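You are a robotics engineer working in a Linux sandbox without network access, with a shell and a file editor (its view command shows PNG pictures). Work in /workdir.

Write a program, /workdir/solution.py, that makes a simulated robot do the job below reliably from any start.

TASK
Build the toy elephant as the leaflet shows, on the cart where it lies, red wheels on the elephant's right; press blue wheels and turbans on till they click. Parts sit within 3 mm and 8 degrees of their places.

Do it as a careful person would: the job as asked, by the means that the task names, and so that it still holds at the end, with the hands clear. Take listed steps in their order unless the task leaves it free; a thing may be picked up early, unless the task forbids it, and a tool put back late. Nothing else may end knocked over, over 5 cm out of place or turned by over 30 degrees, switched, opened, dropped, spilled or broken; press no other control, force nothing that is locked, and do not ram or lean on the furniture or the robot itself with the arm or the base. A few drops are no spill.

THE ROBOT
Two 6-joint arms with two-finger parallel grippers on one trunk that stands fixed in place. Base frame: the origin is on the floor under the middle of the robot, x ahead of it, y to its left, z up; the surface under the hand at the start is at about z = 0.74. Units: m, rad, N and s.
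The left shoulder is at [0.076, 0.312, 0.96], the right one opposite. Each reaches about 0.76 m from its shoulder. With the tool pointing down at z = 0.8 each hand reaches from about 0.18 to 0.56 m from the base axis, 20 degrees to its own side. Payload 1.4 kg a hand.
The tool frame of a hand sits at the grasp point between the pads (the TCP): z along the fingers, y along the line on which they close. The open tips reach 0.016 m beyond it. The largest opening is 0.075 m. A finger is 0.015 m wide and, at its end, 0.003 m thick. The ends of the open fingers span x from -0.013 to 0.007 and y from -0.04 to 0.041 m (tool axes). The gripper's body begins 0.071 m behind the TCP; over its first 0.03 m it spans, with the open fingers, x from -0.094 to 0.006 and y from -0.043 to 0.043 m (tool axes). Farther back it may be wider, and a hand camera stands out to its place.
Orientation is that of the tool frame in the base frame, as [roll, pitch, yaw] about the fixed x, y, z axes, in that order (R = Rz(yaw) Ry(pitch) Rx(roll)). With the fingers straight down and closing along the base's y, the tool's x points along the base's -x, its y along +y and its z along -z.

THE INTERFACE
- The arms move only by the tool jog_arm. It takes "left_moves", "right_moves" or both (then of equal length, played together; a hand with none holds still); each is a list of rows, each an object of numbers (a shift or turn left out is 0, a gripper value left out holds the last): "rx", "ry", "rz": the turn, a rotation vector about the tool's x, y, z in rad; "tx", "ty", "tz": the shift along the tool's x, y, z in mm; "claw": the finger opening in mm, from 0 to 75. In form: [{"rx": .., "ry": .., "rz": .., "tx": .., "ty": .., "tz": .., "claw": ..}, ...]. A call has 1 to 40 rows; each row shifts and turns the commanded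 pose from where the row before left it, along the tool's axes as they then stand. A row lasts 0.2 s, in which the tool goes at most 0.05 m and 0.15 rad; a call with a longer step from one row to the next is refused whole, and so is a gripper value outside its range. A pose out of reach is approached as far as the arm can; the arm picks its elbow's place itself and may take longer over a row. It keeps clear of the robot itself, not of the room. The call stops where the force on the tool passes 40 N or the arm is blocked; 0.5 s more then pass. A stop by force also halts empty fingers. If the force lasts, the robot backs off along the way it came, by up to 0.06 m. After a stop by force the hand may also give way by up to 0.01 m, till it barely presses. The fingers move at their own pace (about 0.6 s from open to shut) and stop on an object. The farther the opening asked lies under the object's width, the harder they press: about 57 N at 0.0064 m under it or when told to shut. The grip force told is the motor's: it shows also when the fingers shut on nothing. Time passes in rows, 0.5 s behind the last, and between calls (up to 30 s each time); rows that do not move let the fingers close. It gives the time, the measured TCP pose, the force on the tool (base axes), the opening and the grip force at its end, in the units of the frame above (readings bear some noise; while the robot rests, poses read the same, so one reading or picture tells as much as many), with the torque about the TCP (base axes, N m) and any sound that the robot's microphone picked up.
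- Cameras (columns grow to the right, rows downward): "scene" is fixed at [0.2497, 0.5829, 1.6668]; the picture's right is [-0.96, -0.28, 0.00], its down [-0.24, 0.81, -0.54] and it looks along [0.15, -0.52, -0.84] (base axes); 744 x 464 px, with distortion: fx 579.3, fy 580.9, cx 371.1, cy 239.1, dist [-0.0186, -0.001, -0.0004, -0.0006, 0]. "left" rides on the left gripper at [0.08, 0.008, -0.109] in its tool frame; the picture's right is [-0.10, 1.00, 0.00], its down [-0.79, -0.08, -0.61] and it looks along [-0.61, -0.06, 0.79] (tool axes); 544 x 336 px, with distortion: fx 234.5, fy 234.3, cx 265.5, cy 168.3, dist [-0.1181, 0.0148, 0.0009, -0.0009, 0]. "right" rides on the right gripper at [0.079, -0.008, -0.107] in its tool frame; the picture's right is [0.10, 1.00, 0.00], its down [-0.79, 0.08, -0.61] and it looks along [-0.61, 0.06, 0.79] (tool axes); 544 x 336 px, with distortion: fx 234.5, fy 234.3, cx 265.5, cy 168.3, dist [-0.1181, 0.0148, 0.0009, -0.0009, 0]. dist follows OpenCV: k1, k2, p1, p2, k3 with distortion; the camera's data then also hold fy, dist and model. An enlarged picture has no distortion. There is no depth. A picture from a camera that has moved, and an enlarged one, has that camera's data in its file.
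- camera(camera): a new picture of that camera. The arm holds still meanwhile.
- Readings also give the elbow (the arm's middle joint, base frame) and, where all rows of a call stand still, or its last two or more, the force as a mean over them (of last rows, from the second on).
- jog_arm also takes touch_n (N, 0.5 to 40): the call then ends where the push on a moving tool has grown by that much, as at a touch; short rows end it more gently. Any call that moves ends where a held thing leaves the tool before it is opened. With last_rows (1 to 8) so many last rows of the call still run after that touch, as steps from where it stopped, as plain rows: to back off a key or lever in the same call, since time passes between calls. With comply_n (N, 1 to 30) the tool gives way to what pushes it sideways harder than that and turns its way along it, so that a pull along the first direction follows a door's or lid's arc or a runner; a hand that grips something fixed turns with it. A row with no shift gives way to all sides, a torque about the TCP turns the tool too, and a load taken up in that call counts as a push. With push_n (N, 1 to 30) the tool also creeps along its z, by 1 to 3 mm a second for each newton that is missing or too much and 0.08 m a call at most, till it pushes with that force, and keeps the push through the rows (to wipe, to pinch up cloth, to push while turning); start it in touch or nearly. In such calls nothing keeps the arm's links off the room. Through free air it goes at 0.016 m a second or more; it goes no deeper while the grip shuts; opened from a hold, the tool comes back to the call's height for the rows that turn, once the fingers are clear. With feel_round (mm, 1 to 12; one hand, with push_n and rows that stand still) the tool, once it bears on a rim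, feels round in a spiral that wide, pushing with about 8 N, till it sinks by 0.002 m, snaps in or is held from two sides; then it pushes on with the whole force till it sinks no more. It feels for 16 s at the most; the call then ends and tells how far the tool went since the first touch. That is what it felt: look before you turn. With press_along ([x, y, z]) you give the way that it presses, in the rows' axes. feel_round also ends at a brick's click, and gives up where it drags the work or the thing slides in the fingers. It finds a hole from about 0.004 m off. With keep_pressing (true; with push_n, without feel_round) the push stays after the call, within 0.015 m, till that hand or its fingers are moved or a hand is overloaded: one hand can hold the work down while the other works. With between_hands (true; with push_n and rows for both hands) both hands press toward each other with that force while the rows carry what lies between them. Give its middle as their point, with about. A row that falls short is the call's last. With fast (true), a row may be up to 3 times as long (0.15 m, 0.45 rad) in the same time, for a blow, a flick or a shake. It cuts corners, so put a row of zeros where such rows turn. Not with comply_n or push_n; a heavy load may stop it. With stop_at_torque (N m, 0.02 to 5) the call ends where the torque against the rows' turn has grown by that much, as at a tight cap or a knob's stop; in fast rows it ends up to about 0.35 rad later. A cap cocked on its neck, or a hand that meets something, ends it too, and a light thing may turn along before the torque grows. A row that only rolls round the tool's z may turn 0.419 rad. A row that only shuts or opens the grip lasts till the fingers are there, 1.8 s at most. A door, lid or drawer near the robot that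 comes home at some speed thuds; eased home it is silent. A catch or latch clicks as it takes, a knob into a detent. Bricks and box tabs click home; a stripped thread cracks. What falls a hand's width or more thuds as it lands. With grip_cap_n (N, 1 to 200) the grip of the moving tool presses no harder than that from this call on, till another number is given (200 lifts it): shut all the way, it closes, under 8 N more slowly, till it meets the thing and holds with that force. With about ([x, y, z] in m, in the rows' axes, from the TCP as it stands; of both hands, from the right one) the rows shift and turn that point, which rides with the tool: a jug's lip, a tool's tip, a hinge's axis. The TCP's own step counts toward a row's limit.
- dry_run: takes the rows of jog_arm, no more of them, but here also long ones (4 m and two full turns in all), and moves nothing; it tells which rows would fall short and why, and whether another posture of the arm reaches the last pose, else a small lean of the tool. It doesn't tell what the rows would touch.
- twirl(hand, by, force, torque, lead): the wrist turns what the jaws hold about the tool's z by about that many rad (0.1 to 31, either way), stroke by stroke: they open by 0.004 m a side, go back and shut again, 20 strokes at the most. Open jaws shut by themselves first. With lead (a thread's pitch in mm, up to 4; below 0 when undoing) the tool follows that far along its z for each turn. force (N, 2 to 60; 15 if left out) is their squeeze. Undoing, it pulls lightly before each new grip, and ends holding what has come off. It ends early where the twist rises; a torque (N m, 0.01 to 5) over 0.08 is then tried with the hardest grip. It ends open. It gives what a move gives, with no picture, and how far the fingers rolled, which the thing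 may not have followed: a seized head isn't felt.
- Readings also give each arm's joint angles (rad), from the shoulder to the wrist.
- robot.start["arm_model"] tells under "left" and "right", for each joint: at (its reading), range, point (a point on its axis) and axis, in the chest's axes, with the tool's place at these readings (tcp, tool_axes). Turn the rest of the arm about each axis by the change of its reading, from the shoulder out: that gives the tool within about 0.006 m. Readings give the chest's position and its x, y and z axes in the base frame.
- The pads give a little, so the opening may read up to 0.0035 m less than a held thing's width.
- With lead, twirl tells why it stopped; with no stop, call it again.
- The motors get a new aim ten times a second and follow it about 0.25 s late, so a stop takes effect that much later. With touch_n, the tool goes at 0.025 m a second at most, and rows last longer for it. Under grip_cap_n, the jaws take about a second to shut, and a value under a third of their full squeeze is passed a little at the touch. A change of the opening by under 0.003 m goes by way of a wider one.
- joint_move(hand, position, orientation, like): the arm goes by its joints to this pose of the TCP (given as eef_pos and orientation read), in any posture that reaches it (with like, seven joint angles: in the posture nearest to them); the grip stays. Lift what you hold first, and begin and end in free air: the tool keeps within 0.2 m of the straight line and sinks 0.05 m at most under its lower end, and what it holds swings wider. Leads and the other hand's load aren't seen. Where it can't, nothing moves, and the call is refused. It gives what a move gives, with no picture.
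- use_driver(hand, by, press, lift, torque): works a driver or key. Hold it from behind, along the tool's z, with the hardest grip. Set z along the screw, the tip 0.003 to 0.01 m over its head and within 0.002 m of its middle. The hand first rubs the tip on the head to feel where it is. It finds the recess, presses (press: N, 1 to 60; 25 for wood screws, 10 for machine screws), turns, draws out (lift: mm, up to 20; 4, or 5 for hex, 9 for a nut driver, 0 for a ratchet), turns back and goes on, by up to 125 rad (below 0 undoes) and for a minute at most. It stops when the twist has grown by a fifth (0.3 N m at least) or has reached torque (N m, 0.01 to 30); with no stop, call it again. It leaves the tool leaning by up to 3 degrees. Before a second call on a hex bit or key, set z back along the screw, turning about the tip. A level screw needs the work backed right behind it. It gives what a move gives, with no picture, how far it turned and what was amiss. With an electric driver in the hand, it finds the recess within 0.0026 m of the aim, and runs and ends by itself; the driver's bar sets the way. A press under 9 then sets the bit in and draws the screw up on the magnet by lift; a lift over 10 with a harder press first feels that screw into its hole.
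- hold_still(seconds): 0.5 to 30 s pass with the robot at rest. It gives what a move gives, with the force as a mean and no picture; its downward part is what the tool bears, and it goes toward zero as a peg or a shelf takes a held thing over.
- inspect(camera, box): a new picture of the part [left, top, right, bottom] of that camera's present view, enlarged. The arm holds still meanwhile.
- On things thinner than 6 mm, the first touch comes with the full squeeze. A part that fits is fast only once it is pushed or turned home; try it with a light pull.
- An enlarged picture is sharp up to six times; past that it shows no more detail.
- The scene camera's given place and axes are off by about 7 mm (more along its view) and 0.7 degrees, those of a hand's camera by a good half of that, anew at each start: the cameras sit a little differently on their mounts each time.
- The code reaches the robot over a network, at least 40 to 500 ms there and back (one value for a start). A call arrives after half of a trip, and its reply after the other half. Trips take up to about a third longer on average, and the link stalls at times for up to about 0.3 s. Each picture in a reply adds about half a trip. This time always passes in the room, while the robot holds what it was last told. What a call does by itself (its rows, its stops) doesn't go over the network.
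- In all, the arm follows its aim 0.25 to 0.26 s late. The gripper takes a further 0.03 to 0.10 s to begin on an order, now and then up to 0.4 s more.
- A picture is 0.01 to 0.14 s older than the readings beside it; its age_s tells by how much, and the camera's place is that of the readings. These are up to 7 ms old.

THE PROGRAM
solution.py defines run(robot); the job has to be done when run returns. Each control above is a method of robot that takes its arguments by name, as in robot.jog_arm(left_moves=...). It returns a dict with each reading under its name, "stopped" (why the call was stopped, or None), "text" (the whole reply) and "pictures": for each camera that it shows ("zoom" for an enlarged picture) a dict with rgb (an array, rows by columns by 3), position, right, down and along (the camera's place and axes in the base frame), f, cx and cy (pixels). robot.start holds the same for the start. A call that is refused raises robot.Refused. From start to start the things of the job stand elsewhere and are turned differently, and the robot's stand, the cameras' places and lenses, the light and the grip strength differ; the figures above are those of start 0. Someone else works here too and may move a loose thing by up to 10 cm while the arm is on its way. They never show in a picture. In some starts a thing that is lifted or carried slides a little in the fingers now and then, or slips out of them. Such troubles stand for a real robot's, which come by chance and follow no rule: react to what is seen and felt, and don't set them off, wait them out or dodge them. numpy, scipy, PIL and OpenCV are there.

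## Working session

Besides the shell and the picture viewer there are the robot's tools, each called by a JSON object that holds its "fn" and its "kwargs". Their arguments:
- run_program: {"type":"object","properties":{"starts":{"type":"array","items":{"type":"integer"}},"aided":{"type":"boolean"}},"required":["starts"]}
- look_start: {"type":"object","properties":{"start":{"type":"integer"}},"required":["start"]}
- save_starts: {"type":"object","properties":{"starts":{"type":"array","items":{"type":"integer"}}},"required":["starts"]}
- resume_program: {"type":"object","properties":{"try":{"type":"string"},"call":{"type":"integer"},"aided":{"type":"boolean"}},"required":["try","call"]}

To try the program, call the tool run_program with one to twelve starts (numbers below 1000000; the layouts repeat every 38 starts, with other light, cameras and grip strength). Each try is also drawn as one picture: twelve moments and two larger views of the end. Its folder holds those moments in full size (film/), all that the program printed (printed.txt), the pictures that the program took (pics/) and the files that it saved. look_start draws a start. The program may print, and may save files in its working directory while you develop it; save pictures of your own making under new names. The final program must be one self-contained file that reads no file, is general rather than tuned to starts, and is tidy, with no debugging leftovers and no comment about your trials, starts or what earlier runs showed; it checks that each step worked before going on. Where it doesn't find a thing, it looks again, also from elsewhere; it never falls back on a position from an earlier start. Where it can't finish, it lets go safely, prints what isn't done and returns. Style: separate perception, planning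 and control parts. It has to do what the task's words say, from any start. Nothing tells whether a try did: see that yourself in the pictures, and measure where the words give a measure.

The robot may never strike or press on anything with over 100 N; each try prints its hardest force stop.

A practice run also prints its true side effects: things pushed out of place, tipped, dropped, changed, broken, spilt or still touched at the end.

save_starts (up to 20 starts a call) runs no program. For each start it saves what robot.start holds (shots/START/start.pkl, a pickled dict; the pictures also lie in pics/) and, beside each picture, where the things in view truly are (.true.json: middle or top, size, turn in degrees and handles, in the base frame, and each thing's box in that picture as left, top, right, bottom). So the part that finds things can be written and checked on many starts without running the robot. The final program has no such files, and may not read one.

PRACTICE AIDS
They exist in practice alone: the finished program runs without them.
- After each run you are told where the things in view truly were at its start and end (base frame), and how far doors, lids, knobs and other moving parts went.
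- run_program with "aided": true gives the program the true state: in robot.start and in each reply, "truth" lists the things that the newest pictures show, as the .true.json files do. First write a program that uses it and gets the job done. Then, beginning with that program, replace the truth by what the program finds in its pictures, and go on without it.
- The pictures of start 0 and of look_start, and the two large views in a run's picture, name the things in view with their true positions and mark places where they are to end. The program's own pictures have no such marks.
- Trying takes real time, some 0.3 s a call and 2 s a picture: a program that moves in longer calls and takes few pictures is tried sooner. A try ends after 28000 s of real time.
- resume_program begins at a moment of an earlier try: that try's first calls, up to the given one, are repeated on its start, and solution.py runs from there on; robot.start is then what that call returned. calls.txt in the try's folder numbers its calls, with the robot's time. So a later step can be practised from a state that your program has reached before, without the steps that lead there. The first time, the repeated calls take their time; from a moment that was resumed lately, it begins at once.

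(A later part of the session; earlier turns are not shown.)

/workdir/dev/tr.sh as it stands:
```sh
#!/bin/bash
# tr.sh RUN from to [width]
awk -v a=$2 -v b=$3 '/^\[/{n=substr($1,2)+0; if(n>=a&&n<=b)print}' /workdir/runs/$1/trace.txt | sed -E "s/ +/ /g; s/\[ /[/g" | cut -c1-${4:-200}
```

{"fn": "run_program", "kwargs": {"starts": [0,1,2,4,5,8,9,10,13,16,17,19], "aided": true}}

```text
start 0: the program ran to its end; ended at 1534 s after 924 calls; force stops 0; side effects: none; picture: runs/025_start0/film.png
truly, at the start (base frame, m): red wheel with axle middle [0.318, 0.28, 0.768], turned -69.0 degrees; red wheel with axle middle [0.398, 0.28, 0.768], turned -69.0 degrees; wooden elephant middle [0.558, 0.37, 0.791], turned 152.0 degrees; elephant ears middle [0.533, -0.107, 0.77], turned -90.0 degrees; red saddle middle [0.486, 0.2, 0.76], turned -45.0 degrees; yellow seat middle [0.367, 0.424, 0.751], turned 17.0 degrees; toy parasol middle [0.494, -0.017, 0.776], turned -89.0 degrees; blue rider middle [0.598, -0.087, 0.764], turned 144.0 degrees; green guard middle [0.268, -0.143, 0.762], turned 41.0 degrees; blue rider middle [0.376, 0.009, 0.764], turned -62.0 degrees; green guard middle [0.259, -0.209, 0.762], turned -109.0 degrees; blue wheel middle [0.318, -0.07, 0.768], turned 180.0 degrees; blue wheel middle [0.398, -0.07, 0.768], turned 180.0 degrees; orange turban middle [0.599, -0.033, 0.748], turned 129.0 degrees; orange turban middle [0.309, 0.019, 0.748], turned -41.0 degrees; gilt spire middle [0.273, -0.48, 0.76], turned -90.0 degrees
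truly, at the end (base frame, m): red wheel with axle middle [0.512, 0.079, 0.767], turned 0.0 degrees; red wheel with axle middle [0.352, 0.078, 0.767], turned 1.0 degrees; wooden elephant middle [0.41, 0.08, 0.839], turned 180.0 degrees; elephant ears middle [0.382, 0.08, 0.866], turned -90.0 degrees; red saddle middle [0.436, 0.08, 0.862], turned 0.0 degrees; yellow seat middle [0.436, 0.08, 0.893], turned 4.0 degrees; toy parasol middle [0.435, 0.079, 0.943], turned 173.0 degrees; blue rider middle [0.458, 0.081, 0.916], turned -165.0 degrees; green guard middle [0.319, 0.079, 0.805], turned 99.0 degrees; blue rider middle [0.413, 0.078, 0.916], turned -62.0 degrees; green guard middle [0.545, 0.079, 0.805], turned -79.0 degrees; blue wheel middle [0.512, 0.041, 0.767], turned 180.0 degrees; orange turban middle [0.458, 0.081, 0.942], turned 161.0 degrees; orange turban middle [0.413, 0.078, 0.942], turned -99.0 degrees; pine toy cart middle [0.432, 0.079, 0.776], turned -180.0 degrees; gilt spire middle [0.273, -0.48, 0.76], turned -90.0 degrees
[689] ## Setback at the parasol: the parasol isn't seen in the hand
[924] ## The elephant is built.

start 1: the program ran to its end; ended at 1176 s after 839 calls; force stops 0; side effects: none; picture: runs/025_start1/film.png
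truly, at the start (base frame, m): red wheel with axle middle [0.368, 0.33, 0.768], turned -69.0 degrees; red wheel with axle middle [0.448, 0.33, 0.768], turned -69.0 degrees; wooden elephant middle [0.589, 0.4, 0.791], turned -37.0 degrees; elephant ears middle [0.583, -0.057, 0.77], turned -90.0 degrees; red saddle middle [0.318, 0.423, 0.76], turned 153.0 degrees; yellow seat middle [0.293, 0.333, 0.751], turned 140.0 degrees; toy parasol middle [0.616, -0.18, 0.776], turned 106.0 degrees; blue rider middle [0.364, 0.012, 0.764], turned -29.0 degrees; green guard middle [0.282, -0.195, 0.762], turned -131.0 degrees; blue rider middle [0.678, 0.088, 0.764], turned -47.0 degrees; green guard middle [0.505, -0.142, 0.762], turned -95.0 degrees; blue wheel middle [0.368, -0.02, 0.768], turned 180.0 degrees; blue wheel middle [0.448, -0.02, 0.768], turned 180.0 degrees; orange turban middle [0.472, -0.092, 0.748], turned 94.0 degrees; orange turban middle [0.459, -0.175, 0.748], turned -64.0 degrees; gilt spire middle [0.323, -0.43, 0.76], turned -90.0 degrees
truly, at the end (base frame, m): red wheel with axle middle [0.563, 0.128, 0.767], turned 0.0 degrees; red wheel with axle middle [0.403, 0.129, 0.767], turned -180.0 degrees; wooden elephant middle [0.461, 0.13, 0.839], turned 179.0 degrees; elephant ears middle [0.432, 0.13, 0.866], turned -91.0 degrees; red saddle middle [0.486, 0.129, 0.862], turned 178.0 degrees; yellow seat middle [0.486, 0.129, 0.893], turned 178.0 degrees; toy parasol middle [0.486, 0.13, 0.943], turned 33.0 degrees; green guard middle [0.595, 0.129, 0.805], turned -85.0 degrees; blue rider middle [0.464, 0.13, 0.916], turned -152.0 degrees; green guard middle [0.37, 0.13, 0.805], turned -61.0 degrees; blue wheel middle [0.563, 0.09, 0.767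], turned 0.0 degrees; blue wheel middle [0.403, 0.091, 0.767], turned 180.0 degrees; orange turban middle [0.464, 0.13, 0.942], turned -80.0 degrees; pine toy cart middle [0.483, 0.13, 0.776], turned 180.0 degrees; green altar block middle [0.333, -0.57, 0.753], turned -86.0 degrees; gilt spire middle [0.323, -0.43, 0.76], turned -90.0 degrees
[839] ## The elephant is built.

start 2: the program ran to its end; ended at 1490 s after 961 calls; force stops 0; side effects: none; picture: runs/025_start2/film.png
truly, at the start (base frame, m): red wheel with axle middle [0.318, 0.28, 0.768], turned -69.0 degrees; red wheel with axle middle [0.398, 0.28, 0.768], turned -69.0 degrees; wooden elephant middle [0.515, 0.194, 0.791], turned 9.0 degrees; elephant ears middle [0.533, -0.107, 0.77], turned -90.0 degrees; red saddle middle [0.516, 0.263, 0.76], turned -164.0 degrees; yellow seat middle [0.477, 0.362, 0.751], turned 8.0 degrees; toy parasol middle [0.301, -0.26, 0.776], turned -78.0 degrees; blue rider middle [0.608, -0.122, 0.764], turned -34.0 degrees; green guard middle [0.702, -0.174, 0.762], turned -12.0 degrees; blue rider middle [0.46, -0.066, 0.764], turned 164.0 degrees; green guard middle [0.455, -0.279, 0.762], turned 107.0 degrees; blue wheel middle [0.318, -0.07, 0.768], turned 180.0 degrees; blue wheel middle [0.398, -0.07, 0.768], turned 180.0 degrees; orange turban middle [0.423, -0.216, 0.748], turned -55.0 degrees; orange turban middle [0.628, -0.225, 0.748], turned 72.0 degrees; pine toy cart middle [0.433, 0.08, 0.776], turned 180.0 degrees
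truly, at the end (base frame, m): red wheel with axle middle [0.512, 0.078, 0.767], turned 0.0 degrees; red wheel with axle middle [0.352, 0.078, 0.767], turned 0.0 degrees; wooden elephant middle [0.411, 0.079, 0.839], turned 179.0 degrees; elephant ears middle [0.382, 0.08, 0.866], turned -90.0 degrees; red saddle middle [0.437, 0.079, 0.862], turned -180.0 degrees; yellow seat middle [0.436, 0.079, 0.893], turned 0.0 degrees; toy parasol middle [0.437, 0.079, 0.943], turned -168.0 degrees; blue rider middle [0.458, 0.079, 0.916], turned -36.0 degrees; green guard middle [0.319, 0.08, 0.805], turned -32.0 degrees; blue rider middle [0.413, 0.079, 0.916], turned 176.0 degrees; green guard middle [0.545, 0.079, 0.805], turned -103.0 degrees; blue wheel middle [0.353, 0.04, 0.767], turned 180.0 degrees; blue wheel middle [0.512, 0.04, 0.767], turned 179.0 degrees; orange turban middle [0.413, 0.079, 0.942], turned 79.0 degrees; orange turban middle [0.458, 0.079, 0.942], turned 87.0 degrees; pine toy cart middle [0.432, 0.079, 0.776], turned 180.0 degrees
[447] ## Setback at the rear rider: the hand doesn't get to its pose
[757] ## Setback at the front guard: the guard sits badly in the hand
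[833] ## Setback at the front guard: the guard isn't seen in the hand
[961] ## The elephant is built.

start 4: the program ran to its end; ended at 1576 s after 868 calls; force stops 0; side effects: none; picture: runs/025_start4/film.png
truly, at the start (base frame, m): red wheel with axle middle [0.418, 0.33, 0.768], turned -69.0 degrees; red wheel with axle middle [0.498, 0.33, 0.768], turned -69.0 degrees; wooden elephant middle [0.627, 0.306, 0.791], turned -98.0 degrees; elephant ears middle [0.633, -0.057, 0.77], turned -90.0 degrees; red saddle middle [0.706, 0.375, 0.76], turned 94.0 degrees; yellow seat middle [0.473, 0.456, 0.751], turned 163.0 degrees; toy parasol middle [0.478, -0.138, 0.776], turned -104.0 degrees; blue rider middle [0.652, 0.028, 0.764], turned -98.0 degrees; green guard middle [0.341, 0.02, 0.762], turned -161.0 degrees; blue rider middle [0.35, -0.21, 0.764], turned -150.0 degrees; green guard middle [0.524, 0.029, 0.762], turned 73.0 degrees; blue wheel middle [0.418, -0.02, 0.768], turned 180.0 degrees; blue wheel middle [0.498, -0.02, 0.768], turned 180.0 degrees; orange turban middle [0.423, 0.185, 0.748], turned -142.0 degrees; orange turban middle [0.347, 0.106, 0.748], turned 5.0 degrees; pine toy cart middle [0.533, 0.13, 0.776], turned 180.0 degrees
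truly, at the end (base frame, m): red wheel with axle middle [0.452, 0.129, 0.767], turned -179.0 degrees; red wheel with axle middle [0.612, 0.129, 0.767], turned 0.0 degrees; wooden elephant middle [0.511, 0.13, 0.839], turned -180.0 degrees; elephant ears middle [0.482, 0.129, 0.866], turned -91.0 degrees; red saddle middle [0.537, 0.13, 0.862], turned -180.0 degrees; yellow seat middle [0.537, 0.13, 0.893], turned -180.0 degrees; toy parasol middle [0.537, 0.13, 0.943], turned -28.0 degrees; blue rider middle [0.56, 0.13, 0.916], turned 126.0 degrees; green guard middle [0.645, 0.13, 0.805], turned 108.0 degrees; blue rider middle [0.515, 0.129, 0.916], turned 180.0 degrees; green guard middle [0.42, 0.13, 0.805], turned -107.0 degrees; blue wheel middle [0.453, 0.091, 0.767], turned -179.0 degrees; blue wheel middle [0.613, 0.091, 0.767], turned 0.0 degrees; orange turban middle [0.56, 0.13, 0.942], turned -38.0 degrees; orange turban middle [0.515, 0.129, 0.942], turned -71.0 degrees; pine toy cart middle [0.532, 0.13, 0.776], turned -180.0 degrees
[868] ## The elephant is built.

start 5: the program ran to its end; ended at 1064 s after 705 calls; force stops 0; side effects: none; picture: runs/025_start5/film.png
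truly, at the start (base frame, m): red wheel with axle middle [0.318, 0.23, 0.768], turned -69.0 degrees; red wheel with axle middle [0.398, 0.23, 0.768], turned -69.0 degrees; wooden elephant middle [0.528, 0.266, 0.791], turned -7.0 degrees; elephant ears middle [0.533, -0.157, 0.77], turned -90.0 degrees; red saddle middle [0.235, 0.416, 0.76], turned 54.0 degrees; yellow seat middle [0.33, 0.365, 0.751], turned 4.0 degrees; toy parasol middle [0.577, -0.286, 0.776], turned 70.0 degrees; blue rider middle [0.579, -0.069, 0.764], turned -154.0 degrees; green guard middle [0.363, -0.228, 0.762], turned -144.0 degrees; blue rider middle [0.476, -0.164, 0.764], turned 13.0 degrees; green guard middle [0.247, -0.307, 0.762], turned 100.0 degrees; blue wheel middle [0.318, -0.12, 0.768], turned 180.0 degrees; blue wheel middle [0.398, -0.12, 0.768], turned 180.0 degrees; orange turban middle [0.506, -0.013, 0.748], turned -134.0 degrees; orange turban middle [0.313, -0.233, 0.748], turned 13.0 degrees; pine toy cart middle [0.433, 0.03, 0.776], turned 180.0 degrees
truly, at the end (base frame, m): red wheel with axle middle [0.512, 0.028, 0.767], turned 0.0 degrees; red wheel with axle middle [0.352, 0.029, 0.767], turned 0.0 degrees; wooden elephant middle [0.411, 0.03, 0.839], turned 180.0 degrees; elephant ears middle [0.383, 0.03, 0.866], turned -91.0 degrees; red saddle middle [0.436, 0.03, 0.862], turned 0.0 degrees; yellow seat middle [0.436, 0.03, 0.893], turned -1.0 degrees; toy parasol middle [0.577, -0.286, 0.776], turned 70.0 degrees; blue rider middle [0.459, 0.029, 0.916], turned -95.0 degrees; green guard middle [0.363, -0.228, 0.762], turned -144.0 degrees; blue rider middle [0.414, 0.03, 0.916], turned 117.0 degrees; blue wheel middle [0.352, -0.009, 0.767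], turned 179.0 degrees; blue wheel middle [0.512, -0.01, 0.767], turned 176.0 degrees; orange turban middle [0.479, -0.015, 0.748], turned -153.0 degrees; orange turban middle [0.414, 0.03, 0.942], turned -48.0 degrees; gilt spire middle [0.273, -0.53, 0.76], turned -90.0 degrees; red parcel middle [0.323, 0.615, 0.757], turned -93.0 degrees
[249] ## Setback at the rear blue wheel: the turban isn't where it was
[604] ## Setback at the front turban: no way to do it was found
[639] ## Setback at the front turban: no way to do it was found
[673] ## Setback at the front turban: no way to do it was found
[703] ## Setback at the front turban: no way to do it was found
[705] ## Stopped, since no way to do it was found. Not done: front turban, parasol, rear guard, front guard.

start 8: the program ran to its end; ended at 1719 s after 885 calls; force stops 0; side effects: none; picture: runs/025_start8/film.png
truly, at the start (base frame, m): red wheel with axle middle [0.268, 0.33, 0.768], turned -69.0 degrees; red wheel with axle middle [0.348, 0.33, 0.768], turned -69.0 degrees; wooden elephant middle [0.537, 0.394, 0.791], turned -79.0 degrees; elephant ears middle [0.483, -0.057, 0.77], turned -90.0 degrees; red saddle middle [0.372, 0.451, 0.76], turned 53.0 degrees; yellow seat middle [0.495, 0.217, 0.751], turned 178.0 degrees; toy parasol middle [0.326, 0.031, 0.776], turned 65.0 degrees; blue rider middle [0.198, 0.055, 0.764], turned 149.0 degrees; green guard middle [0.185, 0.171, 0.762], turned 124.0 degrees; blue rider middle [0.404, -0.222, 0.764], turned 168.0 degrees; green guard middle [0.297, -0.121, 0.762], turned 29.0 degrees; blue wheel middle [0.268, -0.02, 0.768], turned 180.0 degrees; blue wheel middle [0.348, -0.02, 0.768], turned 180.0 degrees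; orange turban middle [0.556, -0.065, 0.748], turned 50.0 degrees; orange turban middle [0.274, -0.197, 0.748], turned 35.0 degrees; pine toy cart middle [0.383, 0.13, 0.776], turned 180.0 degrees
truly, at the end (base frame, m): red wheel with axle middle [0.462, 0.128, 0.767], turned 0.0 degrees; red wheel with axle middle [0.302, 0.129, 0.767], turned 0.0 degrees; wooden elephant middle [0.361, 0.129, 0.839], turned -180.0 degrees; elephant ears middle [0.333, 0.13, 0.866], turned -90.0 degrees; red saddle middle [0.386, 0.13, 0.862], turned 0.0 degrees; yellow seat middle [0.386, 0.13, 0.893], turned -180.0 degrees; toy parasol middle [0.386, 0.13, 0.943], turned -164.0 degrees; blue rider middle [0.409, 0.13, 0.916], turned -79.0 degrees; green guard middle [0.269, 0.129, 0.805], turned -53.0 degrees; blue rider middle [0.363, 0.13, 0.916], turned -84.0 degrees; green guard middle [0.495, 0.129, 0.805], turned -61.0 degrees; blue wheel middle [0.462, 0.09, 0.767], turned 180.0 degrees; blue wheel middle [0.302, 0.091, 0.767], turned 0.0 degrees; orange turban middle [0.363, 0.13, 0.942], turned 36.0 degrees; orange turban middle [0.409, 0.13, 0.942], turned 80.0 degrees; pine toy cart middle [0.382, 0.13, 0.776], turned -180.0 degrees
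[668] ## Setback at the front guard: the guard isn't seen in the hand
[751] ## Setback at the front guard: the guard isn't seen in the hand
[885] ## The elephant is built.

start 9: the program ran to its end; ended at 674 s after 392 calls; force stops 0; side effects: none; picture: runs/025_start9/film.png
truly, at the start (base frame, m): red wheel with axle middle [0.268, 0.28, 0.768], turned -69.0 degrees; red wheel with axle middle [0.348, 0.28, 0.768], turned -69.0 degrees; wooden elephant middle [0.511, 0.308, 0.791], turned -120.0 degrees; elephant ears middle [0.483, -0.107, 0.77], turned -90.0 degrees; red saddle middle [0.514, 0.158, 0.76], turned 89.0 degrees; yellow seat middle [0.19, 0.35, 0.751], turned 85.0 degrees; toy parasol middle [0.492, -0.272, 0.776], turned 44.0 degrees; blue rider middle [0.411, -0.067, 0.764], turned -173.0 degrees; green guard middle [0.283, 0.017, 0.762], turned -33.0 degrees; blue rider middle [0.539, 0.016, 0.764], turned -72.0 degrees; green guard middle [0.411, -0.279, 0.762], turned -161.0 degrees; blue wheel middle [0.268, -0.07, 0.768], turned 180.0 degrees; blue wheel middle [0.348, -0.07, 0.768], turned 180.0 degrees; orange turban middle [0.396, 0.202, 0.748], turned -102.0 degrees; orange turban middle [0.295, -0.231, 0.748], turned -13.0 degrees; pine toy cart middle [0.383, 0.08, 0.776], turned 180.0 degrees
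truly, at the end (base frame, m): red wheel with axle middle [0.302, 0.078, 0.767], turned -180.0 degrees; red wheel with axle middle [0.463, 0.078, 0.767], turned 0.0 degrees; wooden elephant middle [0.362, 0.08, 0.839], turned -180.0 degrees; elephant ears middle [0.333, 0.08, 0.866], turned -90.0 degrees; red saddle middle [0.518, 0.216, 0.76], turned 91.0 degrees; yellow seat middle [0.19, 0.35, 0.751], turned 85.0 degrees; toy parasol middle [0.492, -0.272, 0.776], turned 44.0 degrees; blue rider middle [0.411, -0.067, 0.764], turned -173.0 degrees; green guard middle [0.268, -0.151, 0.762], turned 134.0 degrees; blue rider middle [0.539, 0.016, 0.764], turned -72.0 degrees; green guard middle [0.411, -0.279, 0.762], turned -161.0 degrees; blue wheel middle [0.463, 0.04, 0.767], turned 180.0 degrees; blue wheel middle [0.303, 0.04, 0.767], turned 179.0 degrees; orange turban middle [0.396, 0.202, 0.748], turned -102.0 degrees; orange turban middle [0.295, -0.231, 0.748], turned -13.0 degrees; gilt spire middle [0.223, -0.48, 0.76], turned -90.0 degrees
[350] ## Setback at the saddle: no way to do it was found
[363] ## Setback at the saddle: no way to do it was found
[379] ## Setback at the saddle: no way to do it was found
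[391] ## Setback at the saddle: no way to do it was found
[392] ## Stopped, since no way to do it was found. Not done: saddle, seat, rear rider, front rider, rear turban, front turban, parasol, rear guard, front guard.

start 10: the program ran to its end; ended at 1386 s after 868 calls; force stops 0; side effects: none; picture: runs/025_start10/film.png
truly, at the start (base frame, m): red wheel with axle middle [0.268, 0.38, 0.768], turned -69.0 degrees; red wheel with axle middle [0.348, 0.38, 0.768], turned -69.0 degrees; wooden elephant middle [0.489, 0.344, 0.791], turned 2.0 degrees; elephant ears middle [0.483, -0.007, 0.77], turned -90.0 degrees; red saddle middle [0.294, 0.49, 0.76], turned -48.0 degrees; yellow seat middle [0.519, 0.442, 0.751], turned -83.0 degrees; toy parasol middle [0.561, 0.056, 0.776], turned 91.0 degrees; blue rider middle [0.367, -0.106, 0.764], turned 25.0 degrees; green guard middle [0.269, 0.079, 0.762], turned 7.0 degrees; blue rider middle [0.442, -0.195, 0.764], turned -77.0 degrees; green guard middle [0.535, -0.068, 0.762], turned -39.0 degrees; blue wheel middle [0.268, 0.03, 0.768], turned 180.0 degrees; blue wheel middle [0.348, 0.03, 0.768], turned 180.0 degrees; orange turban middle [0.312, 0.089, 0.748], turned -124.0 degrees; orange turban middle [0.426, 0.021, 0.748], turned -102.0 degrees; pine toy cart middle [0.383, 0.18, 0.776], turned 180.0 degrees
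truly, at the end (base frame, m): red wheel with axle middle [0.463, 0.178, 0.767], turned 0.0 degrees; red wheel with axle middle [0.303, 0.179, 0.767], turned 0.0 degrees; wooden elephant middle [0.362, 0.18, 0.839], turned 180.0 degrees; elephant ears middle [0.334, 0.18, 0.866], turned -90.0 degrees; red saddle middle [0.388, 0.18, 0.862], turned 0.0 degrees; yellow seat middle [0.388, 0.179, 0.893], turned 180.0 degrees; toy parasol middle [0.389, 0.179, 0.943], turned -153.0 degrees; blue rider middle [0.366, 0.18, 0.916], turned -97.0 degrees; green guard middle [0.496, 0.18, 0.805], turned 82.0 degrees; blue rider middle [0.412, 0.179, 0.916], turned 13.0 degrees; green guard middle [0.271, 0.18, 0.805], turned -164.0 degrees; blue wheel middle [0.304, 0.141, 0.767], turned 0.0 degrees; blue wheel middle [0.463, 0.14, 0.767], turned 0.0 degrees; orange turban middle [0.412, 0.179, 0.942], turned -110.0 degrees; orange turban middle [0.366, 0.18, 0.942], turned 19.0 degrees; pine toy cart middle [0.383, 0.18, 0.776], turned 180.0 degrees
[868] ## The elephant is built.

start 13: the program ran to its end; ended at 524 s after 319 calls; force stops 0; side effects: toy wheel on the floor; picture: runs/025_start13/film.png
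truly, at the start (base frame, m): red wheel with axle middle [0.368, 0.28, 0.768], turned -69.0 degrees; red wheel with axle middle [0.448, 0.28, 0.768], turned -69.0 degrees; wooden elephant middle [0.573, 0.242, 0.791], turned -57.0 degrees; elephant ears middle [0.583, -0.107, 0.77], turned -90.0 degrees; red saddle middle [0.616, 0.419, 0.76], turned -18.0 degrees; yellow seat middle [0.348, 0.412, 0.751], turned -129.0 degrees; toy parasol middle [0.431, -0.116, 0.776], turned 101.0 degrees; blue rider middle [0.28, -0.165, 0.764], turned -29.0 degrees; green guard middle [0.285, -0.01, 0.762], turned 47.0 degrees; blue rider middle [0.388, -0.215, 0.764], turned -20.0 degrees; green guard middle [0.513, -0.171, 0.762], turned -176.0 degrees; blue wheel middle [0.368, -0.07, 0.768], turned 180.0 degrees; blue wheel middle [0.448, -0.07, 0.768], turned 180.0 degrees; orange turban middle [0.593, -0.252, 0.748], turned 117.0 degrees; orange turban middle [0.271, -0.086, 0.748], turned 33.0 degrees; gilt spire middle [0.323, -0.48, 0.76], turned -90.0 degrees
truly, at the end (base frame, m): red wheel with axle middle [0.563, 0.079, 0.768], turned -2.0 degrees; red wheel with axle middle [0.403, 0.08, 0.767], turned -4.0 degrees; wooden elephant middle [0.468, 0.38, 0.791], turned 0.0 degrees; elephant ears middle [0.583, -0.107, 0.77], turned -90.0 degrees; red saddle middle [0.616, 0.419, 0.76], turned -18.0 degrees; yellow seat middle [0.348, 0.412, 0.751], turned -129.0 degrees; toy parasol middle [0.431, -0.121, 0.776], turned 101.0 degrees; blue rider middle [0.28, -0.165, 0.764], turned -29.0 degrees; green guard middle [0.285, -0.01, 0.762], turned 47.0 degrees; blue rider middle [0.388, -0.215, 0.764], turned -20.0 degrees; green guard middle [0.513, -0.171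, 0.762], turned -176.0 degrees; blue wheel middle [0.365, -0.099, 0.755], turned 87.0 degrees; blue wheel middle [0.264, -0.252, 0.006], turned -101.0 degrees; orange turban middle [0.593, -0.252, 0.748], turned 117.0 degrees; orange turban middle [0.271, -0.086, 0.748], turned 33.0 degrees; red roof tier middle [0.398, -0.355, 0.748], turned -94.0 degrees
[266] ## Setback at the front blue wheel: stopped in row 3 (right hand): the arm was blocked (hand on something outside); the commanded pose is now the measured one
[276] ## Setback at the front blue wheel: the hand doesn't get to its pose
[283] ## Setback at the front blue wheel: the hand doesn't get to its pose
[290] ## Setback at the front blue wheel: the hand doesn't get to its pose
[319] ## Stopped, since the hand doesn't get to its pose. Not done: front blue wheel, rear blue wheel, elephant, ears, saddle, seat, rear rider, front rider, rear turban, front turban, parasol, rear guard, front guard.

start 16: the program ran to its end; ended at 1354 s after 932 calls; force stops 0; side effects: none; picture: runs/025_start16/film.png
truly, at the start (base frame, m): red wheel with axle middle [0.268, 0.33, 0.768], turned -69.0 degrees; red wheel with axle middle [0.348, 0.33, 0.768], turned -69.0 degrees; wooden elephant middle [0.51, 0.448, 0.791], turned 79.0 degrees; elephant ears middle [0.483, -0.057, 0.77], turned -90.0 degrees; red saddle middle [0.3, 0.452, 0.76], turned 119.0 degrees; yellow seat middle [0.522, 0.216, 0.751], turned -63.0 degrees; toy parasol middle [0.302, -0.173, 0.776], turned 95.0 degrees; blue rider middle [0.188, 0.089, 0.764], turned 84.0 degrees; green guard middle [0.29, -0.236, 0.762], turned -131.0 degrees; blue rider middle [0.424, -0.138, 0.764], turned -142.0 degrees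; green guard middle [0.219, -0.08, 0.762], turned -72.0 degrees; blue wheel middle [0.268, -0.02, 0.768], turned -180.0 degrees; blue wheel middle [0.348, -0.02, 0.768], turned -180.0 degrees; orange turban middle [0.424, 0.027, 0.748], turned 68.0 degrees; orange turban middle [0.272, -0.104, 0.748], turned -161.0 degrees; pine toy cart middle [0.383, 0.13, 0.776], turned -180.0 degrees
truly, at the end (base frame, m): red wheel with axle middle [0.464, 0.129, 0.767], turned 0.0 degrees; red wheel with axle middle [0.304, 0.129, 0.767], turned 0.0 degrees; wooden elephant middle [0.363, 0.13, 0.839], turned -180.0 degrees; elephant ears middle [0.334, 0.13, 0.866], turned -90.0 degrees; red saddle middle [0.388, 0.13, 0.862], turned -179.0 degrees; yellow seat middle [0.388, 0.13, 0.893], turned 2.0 degrees; toy parasol middle [0.388, 0.13, 0.943], turned 163.0 degrees; blue rider middle [0.366, 0.13, 0.916], turned -3.0 degrees; green guard middle [0.271, 0.13, 0.805], turned 105.0 degrees; blue rider middle [0.411, 0.131, 0.916], turned 176.0 degrees; green guard middle [0.497, 0.13, 0.805], turned 79.0 degrees; blue wheel middle [0.463, 0.091, 0.767], turned 179.0 degrees; blue wheel middle [0.304, 0.091, 0.767], turned 180.0 degrees; orange turban middle [0.411, 0.131, 0.942], turned -4.0 degrees; orange turban middle [0.366, 0.13, 0.942], turned -25.0 degrees; pine toy cart middle [0.384, 0.13, 0.776], turned -180.0 degrees
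[666] ## Setback at the parasol: it doesn't sit in its place
[816] ## Setback at the front guard: the guard isn't seen in the hand
[932] ## The elephant is built.

start 17: the program ran to its end; ended at 1328 s after 920 calls; force stops 0; side effects: none; picture: runs/025_start17/film.png
truly, at the start (base frame, m): red wheel with axle middle [0.418, 0.28, 0.768], turned -69.0 degrees; red wheel with axle middle [0.498, 0.28, 0.768], turned -69.0 degrees; wooden elephant middle [0.656, 0.309, 0.791], turned -92.0 degrees; elephant ears middle [0.633, -0.107, 0.77], turned -90.0 degrees; red saddle middle [0.627, 0.176, 0.76], turned 79.0 degrees; yellow seat middle [0.422, 0.159, 0.751], turned -10.0 degrees; toy parasol middle [0.761, -0.182, 0.776], turned 108.0 degrees; blue rider middle [0.369, -0.019, 0.764], turned 171.0 degrees; green guard middle [0.503, 0.17, 0.762], turned -144.0 degrees; blue rider middle [0.577, -0.096, 0.764], turned 85.0 degrees; green guard middle [0.423, -0.138, 0.762], turned 153.0 degrees; blue wheel middle [0.418, -0.07, 0.768], turned 180.0 degrees; blue wheel middle [0.498, -0.07, 0.768], turned 180.0 degrees; orange turban middle [0.41, -0.234, 0.748], turned 153.0 degrees; orange turban middle [0.423, 0.017, 0.748], turned -108.0 degrees; jar middle [0.463, 0.555, 0.756], turned -90.0 degrees
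truly, at the end (base frame, m): red wheel with axle middle [0.452, 0.079, 0.767], turned 0.0 degrees; red wheel with axle middle [0.612, 0.079, 0.767], turned 0.0 degrees; wooden elephant middle [0.51, 0.081, 0.839], turned 180.0 degrees; elephant ears middle [0.482, 0.081, 0.866], turned -90.0 degrees; red saddle middle [0.536, 0.08, 0.862], turned 179.0 degrees; yellow seat middle [0.535, 0.081, 0.893], turned -2.0 degrees; toy parasol middle [0.536, 0.081, 0.943], turned 54.0 degrees; blue rider middle [0.558, 0.08, 0.916], turned -165.0 degrees; green guard middle [0.419, 0.081, 0.805], turned -42.0 degrees; blue rider middle [0.513, 0.082, 0.916], turned 146.0 degrees; green guard middle [0.645, 0.08, 0.805], turned 153.0 degrees; blue wheel middle [0.452, 0.041, 0.767], turned 0.0 degrees; blue wheel middle [0.612, 0.041, 0.767], turned 0.0 degrees; orange turban middle [0.513, 0.082, 0.942], turned 170.0 degrees; pine toy cart middle [0.532, 0.08, 0.776], turned 180.0 degrees; gilt spire middle [0.373, -0.48, 0.76], turned -90.0 degrees
[920] ## The elephant is built.

start 19: the program ran to its end; ended at 862 s after 498 calls; force stops 0; side effects: toy cart was pushed out of place; picture: runs/025_start19/film.png
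truly, at the start (base frame, m): red wheel with axle middle [0.318, 0.28, 0.768], turned -69.0 degrees; red wheel with axle middle [0.398, 0.28, 0.768], turned -69.0 degrees; wooden elephant middle [0.578, 0.238, 0.791], turned -73.0 degrees; elephant ears middle [0.533, -0.107, 0.77], turned -90.0 degrees; red saddle middle [0.232, 0.337, 0.76], turned 75.0 degrees; yellow seat middle [0.496, 0.214, 0.751], turned 71.0 degrees; toy parasol middle [0.511, -0.286, 0.776], turned 42.0 degrees; blue rider middle [0.25, -0.201, 0.764], turned 161.0 degrees; green guard middle [0.65, -0.203, 0.762], turned 43.0 degrees; blue rider middle [0.57, -0.096, 0.764], turned -47.0 degrees; green guard middle [0.38, -0.178, 0.762], turned -49.0 degrees; blue wheel middle [0.318, -0.07, 0.768], turned 180.0 degrees; blue wheel middle [0.398, -0.07, 0.768], turned 180.0 degrees; orange turban middle [0.254, -0.266, 0.748], turned 12.0 degrees; orange turban middle [0.366, 0.015, 0.748], turned -93.0 degrees; pine toy cart middle [0.433, 0.08, 0.776], turned 180.0 degrees
truly, at the end (base frame, m): red wheel with axle middle [0.404, -0.063, 0.762], turned -169.0 degrees; red wheel with axle middle [0.547, 0.041, 0.757], turned 96.0 degrees; wooden elephant middle [0.578, 0.238, 0.791], turned -73.0 degrees; elephant ears middle [0.533, -0.107, 0.77], turned -90.0 degrees; red saddle middle [0.232, 0.337, 0.76], turned 75.0 degrees; yellow seat middle [0.376, 0.408, 0.751], turned -180.0 degrees; toy parasol middle [0.511, -0.286, 0.776], turned 42.0 degrees; blue rider middle [0.25, -0.201, 0.764], turned 161.0 degrees; green guard middle [0.65, -0.203, 0.762], turned 43.0 degrees; blue rider middle [0.57, -0.096, 0.764], turned -47.0 degrees; green guard middle [0.38, -0.178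, 0.762], turned -49.0 degrees; blue wheel middle [0.392, -0.257, 0.764], turned 30.0 degrees; blue wheel middle [0.507, -0.015, 0.746], turned 94.0 degrees; orange turban middle [0.254, -0.266, 0.748], turned 12.0 degrees; orange turban middle [0.263, 0.002, 0.748], turned -78.0 degrees; gilt spire middle [0.273, -0.48, 0.76], turned -90.0 degrees
[318] ## Setback at the front blue wheel: the hand doesn't get to its pose
[411] ## Setback at the front axle: no way to do it was found
[434] ## Setback at the front axle: the axle isn't where it was
[476] ## Setback at the front axle: no way to do it was found
[493] ## Setback at the front axle: the axle isn't where it was
[498] ## Stopped, since the axle isn't where it was. Not done: front axle, rear axle, front blue wheel, rear blue wheel, elephant, ears, saddle, seat, rear rider, front rider, rear turban, front turban, parasol, rear guard, front guard.
```

```bash
cd /workdir; dev/tr.sh 025_start13 165 292 190 | grep -v "settle ->" | cut -c1-200
```

```text
[170] follow -> axle True l0.87x160 s0.84x160 / l0.87x160 s0.81x160 err[-4.2 -2.7 1.1] sd[0.23, 0.31, 0.19]
[170] inspect -> rear axle 0.23 [-0.6 -0.1 0.4] [0.7 -0. -0.1]
[170] ADVANCE front blue wheel t=252 real=340 cpu=36
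[174] follow -> turban True r0.88x66 s0.90x113 l0.88x48 / r0.89x66 s0.89x111 l0.87x48 err[-4.9 -3.4 0.4] sd[0.22, 0.49, 0.11]
[174] next_carry front blue wheel <left c0.6 z[-0.01, -0.54, -0.84] x[-1. 0. 0.] at[400.2 131.2 780.3] o0> .
[174] next_carry -> <wheel 3.0 to front blue wheel>
[174] take wheel <right c0.1 z[-0.0, 0.33, -0.95] x[0. -0.9 -0.3] at[443.8 -82.3 780.5] o65>
[180] follow -> wheel True r0.85x160 l0.69x111 s0.81x160 r0.87x148 / r0.85x160 l0.70x110 s0.82x160 r0.86x149 err[-4.2 -3. 0.2] sd[0.08, 0.14, 0.05]
[188] follow -> wheel True r0.72x160 l0.67x108 s0.78x160 / r0.72x160 l0.69x110 s0.75x160 err[-4.1 -2.8 0.2] sd[0.09, 0.18, 0.05]
[194] follow -> wheel True r0.78x160 s0.80x160 / r0.78x160 s0.79x160 err[-3.8 -2.8 0.7] sd[0.11, 0.19, 0.11] inhand[-5.3 0.1 13.2][0.944, -0.005, -0.331] w46.2
[194] bring <wheel 3.0 to front blue wheel>
[194] route -> right [9. 9. 12.7] [-12. 12. -17.]
[198] follow -> wheel True r0.75x160 / r0.76x160 err[-3.1 -3.1 1.1] sd[0.21, 0.31, 0.23] inhand[-5.3 0.1 13.3][0.944, -0.004, -0.33] w46.2
[198] back <left c0.6 z[-0.01, -0.54, -0.84] x[-1. 0. 0.] at[400.2 131.2 780.3] o0> axle
[202] follow -> axle True l0.88x160 s0.84x160 l0.90x160 / l0.88x160 s0.82x160 l0.90x160 err[-3.2 -2.2 1.3] sd[0.1, 0.15, 0.12]
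[206] insert <right c1.8 z[0.66, 0.32, -0.68] x[0.2 -0.9 -0.2] at[392.7 28.8 776.4] o57> front blue wheel <left c0.6 z[-0.01, -0.54, -0.84] x[-1. 0. 0.] at[400.2 131.2 780.3] o0>
[210] follow -> wheel True r0.79x160 / r0.79x160 err[-3.2 -2.7 0.8] sd[0.19, 0.26, 0.18] inhand[-5.2 0.1 13.2][0.943, -0.002, -0.332] w46.2
[215] stir -> None 0.0 d=9.5 lat[-1.5 -0. -0.9] F[-0.2 -1.3 -1.4]
[217] stir -> None 0.0 d=9.3 lat[-1.8 0. -0.3] F[0. 0. -0.7]
[217] feed -> False 0.0 d=9.3 lat[-1.8 0. -0.3] F[0. 0. -0.7]
[222] follow -> wheel True r0.79x160 / r0.79x160 err[-3.2 -3.1 0.7] sd[0.19, 0.26, 0.18] inhand[-5.2 0.1 13.1][0.944, -0.001, -0.33] w46.2
[226] stir -> None 1.0 d=8.5 lat[-1.7 0. -0.1] F[-0.1 -1.6 -0.6]
[228] stir -> None 1.0 d=7.6 lat[-2.1 0. -0.2] F[-0.5 -2.7 -0.3]
[228] feed -> True 1.0 d=7.6 lat[-2.1 0. -0.2] F[-0.5 -2.7 -0.3]
[229] lean -> None 4.0 d=6.4 lat[-2.3 0. 0.2] F[-2.9 -7. 0.6]
[230] lean -> None 7.0 d=5.1 lat[-2.5 0. 0.8] F[-1.7 -8.6 1.8]
[231] lean -> None 10.0 d=4.0 lat[-2.4 0. 1.5] F[-3.4 -15.1 3.5]
[232] lean -> None 13.0 d=2.6 lat[-2.5 0. 2.3] F[-4.2 -18.7 3.5]
[237] follow -> wheel True r0.79x160 / r0.78x160 err[-3.2 -3. 0.8] sd[0.2, 0.27, 0.19] inhand[-5.1 0.1 13. ][0.945, -0.001, -0.328] w46.2
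[241] stir -> None 2.0 d=6.9 lat[-2.8 0. 0.1] F[-1.5 -2.4 0.7]
[243] stir -> None 2.0 d=7.1 lat[-2.8 0. -0. ] F[-0.3 -3.2 0.3]
[243] feed -> True 2.0 d=7.1 lat[-2.8 0. -0. ] F[-0.3 -3.2 0.3]
[244] lean -> None 4.0 d=5.9 lat[-3. 0. 0.1] F[-2.7 -6.4 4.2]
[245] lean -> None 7.0 d=4.5 lat[-3.2 0. 1.1] F[-2.9 -9.6 3.2]
[246] lean -> None 10.0 d=3.4 lat[-3.1 0. 1.3] F[-2.9 -13.1 5.4]
[247] lean -> None 13.0 d=2.5 lat[-3.2 0.1 2.3] F[-5. -18.4 4.2]
[248] lean -> None 16.0 d=1.1 lat[-3.1 0.1 2.6] F[-2.3 -18.1 7.2]
[253] follow -> wheel True r0.83x160 / r0.83x160 err[-3. -2.7 0.7] sd[0.21, 0.27, 0.2] inhand[-5. 0.1 13. ][0.944, -0.0, -0.329] w46.2
[260] stir -> None 3.0 d=6.3 lat[-2.7 0. 1. ] F[-1. -3.5 -0.3]
[262] stir -> None 3.0 d=6.8 lat[-2.6 0. 0.5] F[-1.1 -1.9 0.5]
[262] feed -> True 3.0 d=6.8 lat[-2.6 0. 0.5] F[-1.1 -1.9 0.5]
[263] lean -> None 4.0 d=6.3 lat[-2.7 0. 0.3] F[-1.9 -6.8 2.5]
[264] lean -> None 7.0 d=4.9 lat[-2.6 0. 1.4] F[-1.7 -7.6 2.8]
[265] lean -> None 10.0 d=3.7 lat[-2.7 0. 2. ] F[-2.9 -13.9 2.6]
[266] !! stops so far: 1
[266] !! stopped in row 3 (right hand): the arm was blocked (hand on something outside); the commanded pose is now the measured one
[266] ## Setback at the front blue wheel: stopped in row 3 (right hand): the arm was blocked (hand on something outside); the commanded pose is now the measured one
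[267] !! stops so far: 1
[268] !! stops so far: 1
[269] !! stops so far: 1
[270] !! stops so far: 1
[270] put_back right
[271] follow -> wheel True r0.62x123 / r0.63x128 / r0.60x120 err[-5.4 -8. -1.4] sd[0.47, 0.52, 0.41] inhand[-5. 0.1 12.8][0.95, -0.006, -0.313] w46.2
[271] bring <wheel 0.1 to [337.6 -154.7 764.3]>
[271] route -> right [0. 25.5 25.5] [-0. -0. -0.]
[272] !! stops so far: 1
[273] !! stops so far: 1
[275] follow -> wheel True r0.80x160 s0.82x160 / r0.79x160 s0.81x160 err[-3.4 -2.6 0.4] sd[0.16, 0.4, 0.19] inhand[-5.4 0.1 13.1][0.971, -0.005, -0.237] w46.2
[275] set_down <right c0.1 z[0.16, -0.27, -0.95] x[-0.5 0.8 -0.3] at[333.2 -147.2 774.8] o65> .
[276] !! stops so far: 1
[276] ## Setback at the front blue wheel: the hand doesn't get to its pose
[277] !! stops so far: 1
[278] !! stops so far: 1
[278] put_back right
[279] follow -> wheel True r0.68x160 / r0.68x160 / r0.69x160 / r0.69x160 err[-4.4 -1.9 0.9] sd[0.77, 0.76, 0.44] inhand[-5.9 0.1 13.8][0.97, -0.009, -0.243] w46.2
[279] bring <wheel 0.0 to [337.6 -154.7 764.3]>
[280] !! stops so far: 1
[282] follow -> wheel True r0.80x160 s0.81x160 / r0.80x160 s0.81x160 / r0.81x160 s0.80x160 err[-3.6 -3.3 0.3] sd[0.16, 0.38, 0.19] inhand[-5.6 0. 13.2][0.972, -0.007, -0.237] w46.2
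[282] set_down <right c0.0 z[0.12, -0.21, -0.97] x[-0.5 0.8 -0.2] at[333. -146.9 776.2] o65> .
[283] !! stops so far: 1
[283] ## Setback at the front blue wheel: the hand doesn't get to its pose
[284] !! stops so far: 1
[285] !! stops so far: 1
[285] put_back right
[286] follow -> wheel True r0.70x160 / r0.68x160 / r0.70x160 / r0.69x160 err[-3.8 -2.8 1.4] sd[0.72, 0.71, 0.39] inhand[-5.9 0.1 13.7][0.97, -0.01, -0.243] w46.2
[286] bring <wheel 0.0 to [337.6 -154.9 764.3]>
[287] !! stops so far: 1
[289] follow -> wheel True r0.79x160 s0.82x160 / r0.81x160 s0.82x160 / r0.81x160 s0.82x160 err[-3.4 -3.2 0.6] sd[0.15, 0.38, 0.19] inhand[-5.6 0. 13.3][0.971, -0.008, -0.237] w46.2
[289] set_down <right c0.0 z[0.12, -0.21, -0.97] x[-0.5 0.8 -0.2] at[333.1 -147.1 776.1] o65> .
[290] !! stops so far: 1
[290] ## Setback at the front blue wheel: the hand doesn't get to its pose
[291] !! stops so far: 1
[292] !! stops so far: 1
[292] put_back right
```

```bash
cd /workdir && dev/tr.sh 025_start19 180 322 170 | sed -n '/ADVANCE front blue/,$p' | tail -62
```

```text
[207] follow -> wheel True r0.89x160 s0.56x160 r0.91x160 / r0.90x160 s0.57x160 r0.91x160 err[3.4 0. -0.4] sd[0.11, 0.11, 0.08]
[212] follow -> wheel True r0.81x160 s0.48x160 / r0.81x160 s0.48x160 err[3.7 0.2 -0.5] sd[0.12, 0.12, 0.08]
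[216] follow -> wheel True r0.81x160 s0.55x150 / r0.82x160 s0.56x146 err[3.7 0.5 0.3] sd[0.12, 0.12, 0.16] inhand[-3.4 0. 9.4][0.765, -0.001, -0.644] w46.0
[216] bring <wheel 1.8 to front blue wheel>
[216] route -> right [0. 0. 0.] [-0.3 15.5 -18.3]
[219] follow -> wheel True r0.79x160 / r0.81x160 err[3.5 0.7 -0.2] sd[0.17, 0.35, 0.19] inhand[-3.4 0. 9.6][0.758, -0.002, -0.652] w46.0
[219] back <left c0.5 z[0.0, -0.54, -0.84] x[-1. -0. -0.] at[355.9 133.3 779.9] o0> axle
[224] follow -> axle True l0.88x160 s0.75x105 l0.89x160 / l0.89x160 s0.76x106 l0.91x160 err[3.4 -0.1 0.4] sd[0.1, 0.09, 0.13]
[227] insert <right c1.0 z[-0.01, 0.64, -0.76] x[0. -0.8 -0.6] at[357.2 32.1 772.5] o65> front blue wheel <left c0.5 z[0.0, -0.54, -0.84] x[-1. -0. -0.] at[355.9 133.3 77
[228] settle -> None 21.7 d=21.9 lat[-0.9 -0. -0.4] F[-2.5 -1.6 0.2]
[229] settle -> None 16.7 d=17.1 lat[-0.5 -0. 0. ] F[-1.7 -0.7 0.3]
[230] follow -> wheel True r0.83x160 / r0.82x160 err[3.3 0.6 0. ] sd[0.16, 0.28, 0.19] inhand[-3.4 0. 9.5][0.755, -0.004, -0.656] w46.0
[236] settle -> None 15.2 d=15.4 lat[-0.3 -0. -0.9] F[1.1 0.2 -0.7]
[238] stir -> None 0.0 d=6.1 lat[0.2 0. 1.8] F[1.3 0.4 -1.4]
[239] feed -> True 0.0 d=1.0 lat[1. 0. 0.1] F[0.7 1. -0.8]
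[240] !! heard: snap
[240] lean -> None 4.0 d=-1.1 lat[0. 0. 0.2] F[-2.2 -2.5 -1.1]
[246] follow -> wheel True r0.90x160 / r0.90x160 err[2.9 -0.6 1. ] sd[0.17, 0.32, 0.24]
[248] view -> left True [-119.8 -102. 157.5]
[250] follow -> wheel True l0.88x160 l0.79x144 / l0.89x160 l0.81x139 err[2.1 -0. 1.4] sd[0.22, 0.19, 0.27]
[250] inspect -> front blue wheel 0.66 [1.7 -0.9 -0.2] [1. 0. 0.9]
[250] ADVANCE rear blue wheel t=365 real=539 cpu=55
[253] follow -> saddle True l0.75x160 s0.70x120 / l0.73x160 s0.67x121 err[2. 0.3 -0.1] sd[0.14, 0.17, 0.12]
[254] follow -> guard True s0.81x93 / s0.80x93 err[4.2 0.9 -0.2] sd[0.19, 0.18, 0.14]
[254] next_carry rear blue wheel <left c0.7 z[0.43, -0.53, -0.73] x[-0.9 -0. -0.5] at[509.8 134.5 778.2] o0> .
[254] next_carry -> <wheel 1.5 to rear blue wheel>
[254] take wheel <right c0.3 z[-0.0, 0.58, -0.82] x[0. -0.8 -0.6] at[401.5 -80.4 776.1] o65>
[259] follow -> wheel True r0.87x160 s0.47x110 r0.90x160 / r0.88x160 s0.46x111 r0.88x160 / s0.47x111 r0.88x160 r0.88x160 err[3.6 0.4 -0.4] sd[0.11, 0.11, 0.06]
[266] follow -> wheel True r0.80x160 / r0.79x160 err[3.6 0.2 -0.4] sd[0.18, 0.27, 0.06]
[271] follow -> wheel True r0.76x160 / r0.75x160 err[3.3 0.3 0.3] sd[0.18, 0.38, 0.23] inhand[-4.1 -0. 13.4][0.819, 0.001, -0.574] w46.0
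[271] bring <wheel 1.5 to rear blue wheel>
[271] route -> right [0. 0. 0.] [-0. 13.8 -19.6]
[274] follow -> wheel True r0.75x160 / r0.77x160 err[3.4 1.4 2.2] sd[0.17, 0.42, 0.21] inhand[-4.1 -0. 13.5][0.815, 0.004, -0.579] w46.0
[274] back <left c0.7 z[0.43, -0.53, -0.73] x[-0.9 -0. -0.5] at[509.8 134.5 778.2] o0> axle
[274] route -> left [0. 0. 0.] [10.2 -12.8 -17.5]
[279] follow -> axle True l0.87x160 s0.84x150 l0.89x160 / l0.88x160 s0.87x79 l0.89x160 err[3.6 0.8 -0. ] sd[0.12, 0.09, 0.12]
[282] insert <right c0.6 z[-0.0, 0.57, -0.82] x[-0. -0.8 -0.6] at[516.1 30. 776.2] o65> rear blue wheel <left c0.7 z[0.43, -0.53, -0.73] x[-0.9 -0. -0.5] at[509.8 134.5 7
[284] settle -> None 21.7 d=20.7 lat[-0.8 -0. -1.4] F[-6.3 -2.4 0.2]
[285] settle -> None 16.7 d=17.7 lat[0.5 -0. -0.6] F[1.9 -0.4 -0.4]
[286] follow -> wheel True r0.75x160 / r0.77x160 err[3.1 0.7 0.2] sd[0.17, 0.37, 0.19] inhand[-4. -0. 13.4][0.817, 0.001, -0.576] w46.0
[288] settle -> None 15.2 d=15.9 lat[0.5 0. 0. ] F[6.5 2.3 0. ]
[291] feed -> True 0.0 d=1.4 lat[-0.6 -0. -0.6] F[-8.7 -5.8 0.2]
[292] !! heard: snap
[292] lean -> None 4.0 d=-1.2 lat[-0.4 -0. -0.1] F[0.6 -3.1 -0.9]
[298] follow -> wheel True r0.88x160 / r0.89x160 err[3.8 0.5 0.9] sd[0.17, 0.34, 0.26]
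[298] inspect -> rear blue wheel 0.15 [0.3 -0.1 -0.4] [0.6 0. -0.2]
[298] ADVANCE front blue wheel t=435 real=637 cpu=64
[301] follow -> guard True s0.83x93 l0.72x42 / s0.82x93 l0.73x42 err[4.2 0.9 -0.2] sd[0.18, 0.17, 0.13]
[301] next_carry front blue wheel <left c0.5 z[0.0, -0.53, -0.85] x[-1. -0. 0.] at[355.9 134. 780.2] o0> .
[301] next_carry -> <wheel 1.3 to front blue wheel>
[301] take wheel <right c0.4 z[0.0, 0.65, -0.76] x[0. -0.8 -0.6] at[357. 28.9 769. ] o65>
[304] follow -> wheel True r0.90x160 r0.92x160 / r0.90x160 r0.91x160 err[2.8 0. 0.9] sd[0.12, 0.22, 0.15]
[309] follow -> wheel True r0.85x160 / r0.86x160 err[2.7 0.1 0.6] sd[0.19, 0.29, 0.12]
[313] follow -> wheel True r0.86x160 / r0.86x160 err[2.4 0.2 -0.2] sd[0.19, 0.36, 0.22] inhand[-8. 0. 9.][0.75, -0.003, -0.661] w46.0
[313] bring <wheel 1.3 to front blue wheel>
[313] route -> right [-0.2 -19.4 22.9] [0.1 15.7 -18.2]
[315] !! heard: pop
[318] ## Setback at the front blue wheel: the hand doesn't get to its pose
[319] put_back right
[321] follow -> wheel True r0.82x160 s0.11x124 / r0.81x160 s0.11x124 / r0.82x160 s0.13x119 / s0.82x115 r0.59x160 err[2.9 -3.3 -0.9] sd[0.18, 0.13, 0.2] inhand[-6.1 0.1 8.
[321] bring <wheel 2.1 to [406.8 -249.5 763.7]>
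[322] !! heard: pop
```

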